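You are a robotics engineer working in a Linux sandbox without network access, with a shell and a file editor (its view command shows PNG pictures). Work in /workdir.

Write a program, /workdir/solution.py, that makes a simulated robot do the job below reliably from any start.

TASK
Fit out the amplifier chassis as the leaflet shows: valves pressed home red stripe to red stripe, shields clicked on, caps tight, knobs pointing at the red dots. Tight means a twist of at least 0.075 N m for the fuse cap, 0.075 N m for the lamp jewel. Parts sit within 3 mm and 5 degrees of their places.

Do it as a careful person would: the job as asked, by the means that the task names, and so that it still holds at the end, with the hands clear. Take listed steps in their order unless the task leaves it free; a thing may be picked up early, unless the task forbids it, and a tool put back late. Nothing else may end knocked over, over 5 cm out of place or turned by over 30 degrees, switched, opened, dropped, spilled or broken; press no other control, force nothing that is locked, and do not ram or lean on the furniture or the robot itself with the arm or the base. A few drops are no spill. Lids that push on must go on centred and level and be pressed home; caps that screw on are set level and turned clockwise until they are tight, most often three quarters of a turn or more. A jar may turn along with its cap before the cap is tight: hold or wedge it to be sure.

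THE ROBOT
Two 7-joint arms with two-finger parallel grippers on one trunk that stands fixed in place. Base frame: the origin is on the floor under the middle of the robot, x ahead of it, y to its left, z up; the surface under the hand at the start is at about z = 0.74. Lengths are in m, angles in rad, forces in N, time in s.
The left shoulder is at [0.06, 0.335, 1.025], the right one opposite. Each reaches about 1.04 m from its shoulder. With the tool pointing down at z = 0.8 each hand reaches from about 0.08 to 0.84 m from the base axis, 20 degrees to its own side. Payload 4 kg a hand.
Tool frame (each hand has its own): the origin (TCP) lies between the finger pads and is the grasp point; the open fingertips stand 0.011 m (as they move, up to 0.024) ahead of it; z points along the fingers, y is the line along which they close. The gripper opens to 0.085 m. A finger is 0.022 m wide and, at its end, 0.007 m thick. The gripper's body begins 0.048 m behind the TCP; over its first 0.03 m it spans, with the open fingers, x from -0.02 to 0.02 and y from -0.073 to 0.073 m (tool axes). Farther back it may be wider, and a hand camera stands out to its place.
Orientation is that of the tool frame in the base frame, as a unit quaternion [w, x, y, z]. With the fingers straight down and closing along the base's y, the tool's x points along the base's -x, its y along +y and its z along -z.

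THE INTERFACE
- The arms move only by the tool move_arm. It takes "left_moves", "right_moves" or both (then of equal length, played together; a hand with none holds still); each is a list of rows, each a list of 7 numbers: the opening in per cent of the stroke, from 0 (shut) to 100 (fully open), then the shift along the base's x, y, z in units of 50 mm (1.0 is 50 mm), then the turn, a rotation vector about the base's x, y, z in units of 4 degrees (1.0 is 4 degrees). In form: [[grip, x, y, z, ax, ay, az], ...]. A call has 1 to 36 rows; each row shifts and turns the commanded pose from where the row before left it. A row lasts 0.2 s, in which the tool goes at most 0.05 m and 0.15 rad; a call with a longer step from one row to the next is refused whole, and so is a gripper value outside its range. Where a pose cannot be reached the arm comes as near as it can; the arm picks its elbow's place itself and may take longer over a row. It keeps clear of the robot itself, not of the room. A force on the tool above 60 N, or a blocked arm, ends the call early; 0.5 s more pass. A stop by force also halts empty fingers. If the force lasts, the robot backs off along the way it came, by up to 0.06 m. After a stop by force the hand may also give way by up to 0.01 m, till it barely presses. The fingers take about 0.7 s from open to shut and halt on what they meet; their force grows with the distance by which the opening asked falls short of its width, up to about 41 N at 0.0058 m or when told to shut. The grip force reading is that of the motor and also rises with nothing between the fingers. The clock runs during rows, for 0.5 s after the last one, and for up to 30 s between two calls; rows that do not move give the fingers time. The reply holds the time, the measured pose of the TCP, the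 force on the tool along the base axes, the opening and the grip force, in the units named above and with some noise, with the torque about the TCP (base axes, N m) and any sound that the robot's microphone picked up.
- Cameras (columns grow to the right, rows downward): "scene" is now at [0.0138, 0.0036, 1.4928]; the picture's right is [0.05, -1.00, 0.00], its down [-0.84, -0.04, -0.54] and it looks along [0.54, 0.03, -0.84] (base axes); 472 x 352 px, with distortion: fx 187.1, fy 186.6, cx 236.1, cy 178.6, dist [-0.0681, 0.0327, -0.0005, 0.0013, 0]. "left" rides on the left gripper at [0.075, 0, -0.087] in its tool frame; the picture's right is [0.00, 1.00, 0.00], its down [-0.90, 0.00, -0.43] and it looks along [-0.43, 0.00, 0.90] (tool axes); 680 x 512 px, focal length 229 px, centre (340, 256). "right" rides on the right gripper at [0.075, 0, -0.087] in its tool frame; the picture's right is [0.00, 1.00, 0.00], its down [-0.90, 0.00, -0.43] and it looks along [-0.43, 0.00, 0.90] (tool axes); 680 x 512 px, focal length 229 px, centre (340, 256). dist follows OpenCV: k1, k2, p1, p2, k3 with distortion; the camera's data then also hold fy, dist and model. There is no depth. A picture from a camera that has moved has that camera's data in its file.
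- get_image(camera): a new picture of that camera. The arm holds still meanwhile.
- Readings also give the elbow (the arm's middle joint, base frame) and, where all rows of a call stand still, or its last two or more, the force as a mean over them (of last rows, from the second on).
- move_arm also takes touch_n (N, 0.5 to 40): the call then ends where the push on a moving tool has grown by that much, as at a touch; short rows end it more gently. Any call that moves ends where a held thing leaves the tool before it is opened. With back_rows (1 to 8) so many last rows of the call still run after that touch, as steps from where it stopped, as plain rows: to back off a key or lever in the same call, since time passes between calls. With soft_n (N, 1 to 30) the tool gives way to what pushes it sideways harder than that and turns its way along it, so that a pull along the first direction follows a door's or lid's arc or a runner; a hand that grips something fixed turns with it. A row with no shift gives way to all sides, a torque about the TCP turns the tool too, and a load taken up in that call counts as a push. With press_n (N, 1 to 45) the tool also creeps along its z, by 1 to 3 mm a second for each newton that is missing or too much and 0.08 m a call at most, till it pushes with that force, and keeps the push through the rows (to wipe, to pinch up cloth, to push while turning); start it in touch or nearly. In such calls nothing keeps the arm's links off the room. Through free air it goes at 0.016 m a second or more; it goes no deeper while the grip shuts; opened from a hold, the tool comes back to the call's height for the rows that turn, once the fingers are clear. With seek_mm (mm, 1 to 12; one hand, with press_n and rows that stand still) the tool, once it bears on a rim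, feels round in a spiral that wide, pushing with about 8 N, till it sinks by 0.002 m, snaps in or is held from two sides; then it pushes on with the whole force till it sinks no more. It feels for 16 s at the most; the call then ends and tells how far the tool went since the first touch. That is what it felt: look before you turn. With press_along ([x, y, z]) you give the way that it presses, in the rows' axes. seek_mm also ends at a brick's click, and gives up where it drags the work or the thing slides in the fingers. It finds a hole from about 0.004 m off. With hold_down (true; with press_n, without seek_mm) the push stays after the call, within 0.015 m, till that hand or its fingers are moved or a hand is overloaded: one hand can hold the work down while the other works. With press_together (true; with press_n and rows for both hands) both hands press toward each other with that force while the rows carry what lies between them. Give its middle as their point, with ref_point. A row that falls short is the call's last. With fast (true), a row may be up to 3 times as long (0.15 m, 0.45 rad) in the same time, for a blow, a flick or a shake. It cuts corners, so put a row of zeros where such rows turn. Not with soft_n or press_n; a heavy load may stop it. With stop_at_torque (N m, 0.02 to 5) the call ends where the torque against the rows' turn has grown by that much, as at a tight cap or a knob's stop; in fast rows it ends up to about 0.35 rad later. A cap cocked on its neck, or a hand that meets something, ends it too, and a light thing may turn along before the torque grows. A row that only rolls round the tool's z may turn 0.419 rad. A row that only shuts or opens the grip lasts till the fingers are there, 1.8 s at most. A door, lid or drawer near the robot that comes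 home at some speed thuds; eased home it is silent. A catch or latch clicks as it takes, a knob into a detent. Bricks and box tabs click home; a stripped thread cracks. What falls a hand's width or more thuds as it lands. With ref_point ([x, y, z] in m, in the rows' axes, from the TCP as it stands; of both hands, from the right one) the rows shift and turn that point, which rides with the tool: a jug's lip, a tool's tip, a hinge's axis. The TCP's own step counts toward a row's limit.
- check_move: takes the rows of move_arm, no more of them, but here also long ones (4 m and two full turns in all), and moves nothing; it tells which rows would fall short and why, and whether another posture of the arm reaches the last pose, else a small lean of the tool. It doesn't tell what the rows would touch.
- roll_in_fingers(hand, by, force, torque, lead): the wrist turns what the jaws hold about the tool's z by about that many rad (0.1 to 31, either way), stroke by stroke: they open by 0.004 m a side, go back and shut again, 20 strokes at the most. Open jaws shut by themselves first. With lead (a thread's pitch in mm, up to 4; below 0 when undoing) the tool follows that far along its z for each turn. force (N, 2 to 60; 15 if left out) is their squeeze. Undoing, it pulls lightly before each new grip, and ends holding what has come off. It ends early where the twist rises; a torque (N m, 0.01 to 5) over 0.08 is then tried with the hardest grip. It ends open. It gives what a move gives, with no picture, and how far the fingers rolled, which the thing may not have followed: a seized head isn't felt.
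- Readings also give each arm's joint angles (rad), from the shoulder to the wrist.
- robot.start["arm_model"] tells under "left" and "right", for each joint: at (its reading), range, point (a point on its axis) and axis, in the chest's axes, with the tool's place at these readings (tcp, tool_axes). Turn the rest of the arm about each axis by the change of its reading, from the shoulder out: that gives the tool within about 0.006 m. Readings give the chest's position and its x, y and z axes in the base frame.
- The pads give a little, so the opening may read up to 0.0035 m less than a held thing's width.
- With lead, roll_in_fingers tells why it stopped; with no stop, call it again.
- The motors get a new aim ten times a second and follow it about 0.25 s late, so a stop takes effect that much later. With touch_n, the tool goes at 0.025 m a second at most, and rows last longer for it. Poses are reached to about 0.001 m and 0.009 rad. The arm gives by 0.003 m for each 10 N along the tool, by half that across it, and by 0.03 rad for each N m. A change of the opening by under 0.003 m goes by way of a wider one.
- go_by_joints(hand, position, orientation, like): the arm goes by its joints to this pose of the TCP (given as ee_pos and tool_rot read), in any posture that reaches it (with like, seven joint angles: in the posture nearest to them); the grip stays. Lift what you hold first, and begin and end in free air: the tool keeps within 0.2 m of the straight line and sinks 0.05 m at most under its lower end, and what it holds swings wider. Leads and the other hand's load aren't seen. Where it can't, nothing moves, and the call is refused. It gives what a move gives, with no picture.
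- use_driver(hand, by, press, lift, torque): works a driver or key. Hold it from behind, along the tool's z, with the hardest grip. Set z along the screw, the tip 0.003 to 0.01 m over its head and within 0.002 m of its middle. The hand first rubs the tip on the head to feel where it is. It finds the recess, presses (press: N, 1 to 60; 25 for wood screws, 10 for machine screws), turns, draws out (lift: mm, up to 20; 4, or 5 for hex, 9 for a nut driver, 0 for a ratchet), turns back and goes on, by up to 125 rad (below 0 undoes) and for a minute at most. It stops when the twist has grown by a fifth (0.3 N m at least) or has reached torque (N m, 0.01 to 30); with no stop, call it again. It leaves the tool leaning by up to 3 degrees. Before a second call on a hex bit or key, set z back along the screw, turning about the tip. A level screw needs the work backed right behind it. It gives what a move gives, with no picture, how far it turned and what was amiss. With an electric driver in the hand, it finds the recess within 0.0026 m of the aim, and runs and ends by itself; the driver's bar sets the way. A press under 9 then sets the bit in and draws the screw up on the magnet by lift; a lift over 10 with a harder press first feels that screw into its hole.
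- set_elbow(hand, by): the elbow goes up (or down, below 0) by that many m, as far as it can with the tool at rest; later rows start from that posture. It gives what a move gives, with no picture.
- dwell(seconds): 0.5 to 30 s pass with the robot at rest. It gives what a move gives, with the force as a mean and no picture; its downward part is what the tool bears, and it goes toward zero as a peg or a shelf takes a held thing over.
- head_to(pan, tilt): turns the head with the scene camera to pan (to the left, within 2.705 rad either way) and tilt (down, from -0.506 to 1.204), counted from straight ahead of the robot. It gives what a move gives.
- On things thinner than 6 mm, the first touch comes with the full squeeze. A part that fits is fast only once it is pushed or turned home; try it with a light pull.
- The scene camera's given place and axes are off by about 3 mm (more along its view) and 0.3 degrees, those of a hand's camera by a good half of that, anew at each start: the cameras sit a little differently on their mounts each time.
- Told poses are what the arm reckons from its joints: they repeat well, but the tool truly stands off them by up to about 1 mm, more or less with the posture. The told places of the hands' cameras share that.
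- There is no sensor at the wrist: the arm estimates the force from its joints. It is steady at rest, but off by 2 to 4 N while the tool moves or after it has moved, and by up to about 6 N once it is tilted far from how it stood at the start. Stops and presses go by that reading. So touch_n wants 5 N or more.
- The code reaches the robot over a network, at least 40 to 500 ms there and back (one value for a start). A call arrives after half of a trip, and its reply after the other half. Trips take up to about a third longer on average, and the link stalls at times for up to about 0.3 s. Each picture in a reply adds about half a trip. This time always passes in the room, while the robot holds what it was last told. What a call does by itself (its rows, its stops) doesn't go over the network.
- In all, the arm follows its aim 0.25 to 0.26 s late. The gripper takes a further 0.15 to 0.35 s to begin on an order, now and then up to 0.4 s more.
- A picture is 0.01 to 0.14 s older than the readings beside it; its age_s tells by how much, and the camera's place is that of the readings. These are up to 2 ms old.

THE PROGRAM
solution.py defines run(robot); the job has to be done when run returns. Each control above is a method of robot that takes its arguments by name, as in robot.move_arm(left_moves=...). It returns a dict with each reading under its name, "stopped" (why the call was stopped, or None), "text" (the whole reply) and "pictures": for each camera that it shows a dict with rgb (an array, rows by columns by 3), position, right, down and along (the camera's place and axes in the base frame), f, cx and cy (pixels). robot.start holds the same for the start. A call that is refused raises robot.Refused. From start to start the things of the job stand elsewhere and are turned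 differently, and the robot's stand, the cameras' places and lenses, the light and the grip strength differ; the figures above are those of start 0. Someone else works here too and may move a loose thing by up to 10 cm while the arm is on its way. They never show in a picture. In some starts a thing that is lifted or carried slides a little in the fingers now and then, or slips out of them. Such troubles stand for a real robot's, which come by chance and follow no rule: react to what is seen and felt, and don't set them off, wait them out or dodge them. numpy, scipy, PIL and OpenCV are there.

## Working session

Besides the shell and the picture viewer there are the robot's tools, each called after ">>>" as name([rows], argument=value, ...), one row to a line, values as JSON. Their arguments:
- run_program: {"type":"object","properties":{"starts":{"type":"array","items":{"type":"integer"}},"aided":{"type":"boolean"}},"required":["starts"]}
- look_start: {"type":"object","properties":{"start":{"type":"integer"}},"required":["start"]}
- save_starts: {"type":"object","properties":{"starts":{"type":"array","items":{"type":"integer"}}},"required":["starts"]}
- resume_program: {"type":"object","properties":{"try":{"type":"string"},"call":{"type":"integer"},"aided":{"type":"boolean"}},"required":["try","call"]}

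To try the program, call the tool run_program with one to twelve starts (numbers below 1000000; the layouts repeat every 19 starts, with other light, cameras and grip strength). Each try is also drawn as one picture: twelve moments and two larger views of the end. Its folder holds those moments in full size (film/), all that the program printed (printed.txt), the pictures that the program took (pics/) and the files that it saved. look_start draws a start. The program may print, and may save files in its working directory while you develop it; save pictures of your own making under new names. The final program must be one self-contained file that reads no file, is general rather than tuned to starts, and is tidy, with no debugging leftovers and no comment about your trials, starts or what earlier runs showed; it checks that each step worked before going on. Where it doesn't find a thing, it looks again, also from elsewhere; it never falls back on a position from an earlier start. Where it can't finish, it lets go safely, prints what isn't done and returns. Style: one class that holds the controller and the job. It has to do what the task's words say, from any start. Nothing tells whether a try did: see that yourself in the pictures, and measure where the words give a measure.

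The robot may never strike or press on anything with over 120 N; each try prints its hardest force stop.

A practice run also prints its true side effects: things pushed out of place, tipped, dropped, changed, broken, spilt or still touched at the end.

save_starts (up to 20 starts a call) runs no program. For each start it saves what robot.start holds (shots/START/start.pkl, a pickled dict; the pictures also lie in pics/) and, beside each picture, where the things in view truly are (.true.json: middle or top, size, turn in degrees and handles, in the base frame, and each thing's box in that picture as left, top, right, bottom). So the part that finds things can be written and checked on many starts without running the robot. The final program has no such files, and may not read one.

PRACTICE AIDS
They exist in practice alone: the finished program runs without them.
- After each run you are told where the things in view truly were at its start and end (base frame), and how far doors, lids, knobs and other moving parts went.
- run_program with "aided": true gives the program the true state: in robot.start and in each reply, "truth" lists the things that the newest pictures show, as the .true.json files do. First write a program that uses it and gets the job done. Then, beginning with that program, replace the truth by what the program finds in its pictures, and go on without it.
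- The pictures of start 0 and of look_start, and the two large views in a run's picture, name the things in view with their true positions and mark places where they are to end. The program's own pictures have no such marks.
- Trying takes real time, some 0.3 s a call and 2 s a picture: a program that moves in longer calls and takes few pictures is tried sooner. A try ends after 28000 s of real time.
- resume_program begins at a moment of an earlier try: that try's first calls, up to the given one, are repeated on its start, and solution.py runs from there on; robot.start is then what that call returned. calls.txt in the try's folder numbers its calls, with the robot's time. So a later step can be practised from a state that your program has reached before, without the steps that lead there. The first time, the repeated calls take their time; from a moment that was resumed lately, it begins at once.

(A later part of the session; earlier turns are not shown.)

View /workdir/v/a.png

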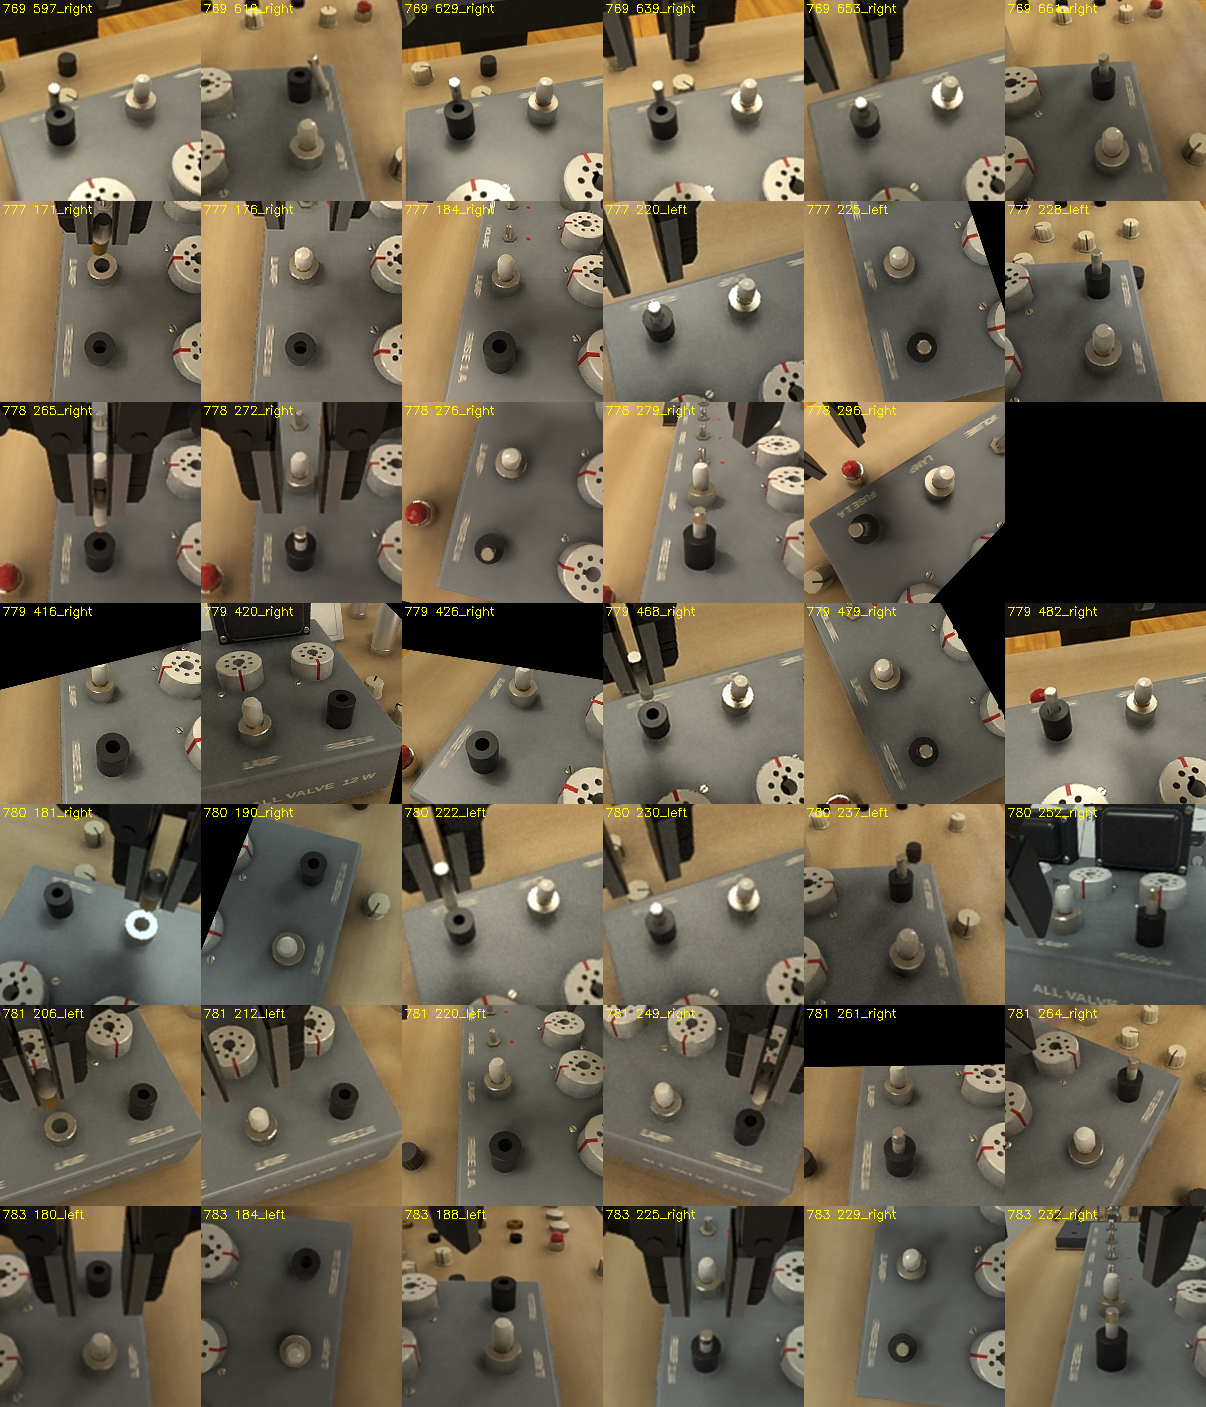

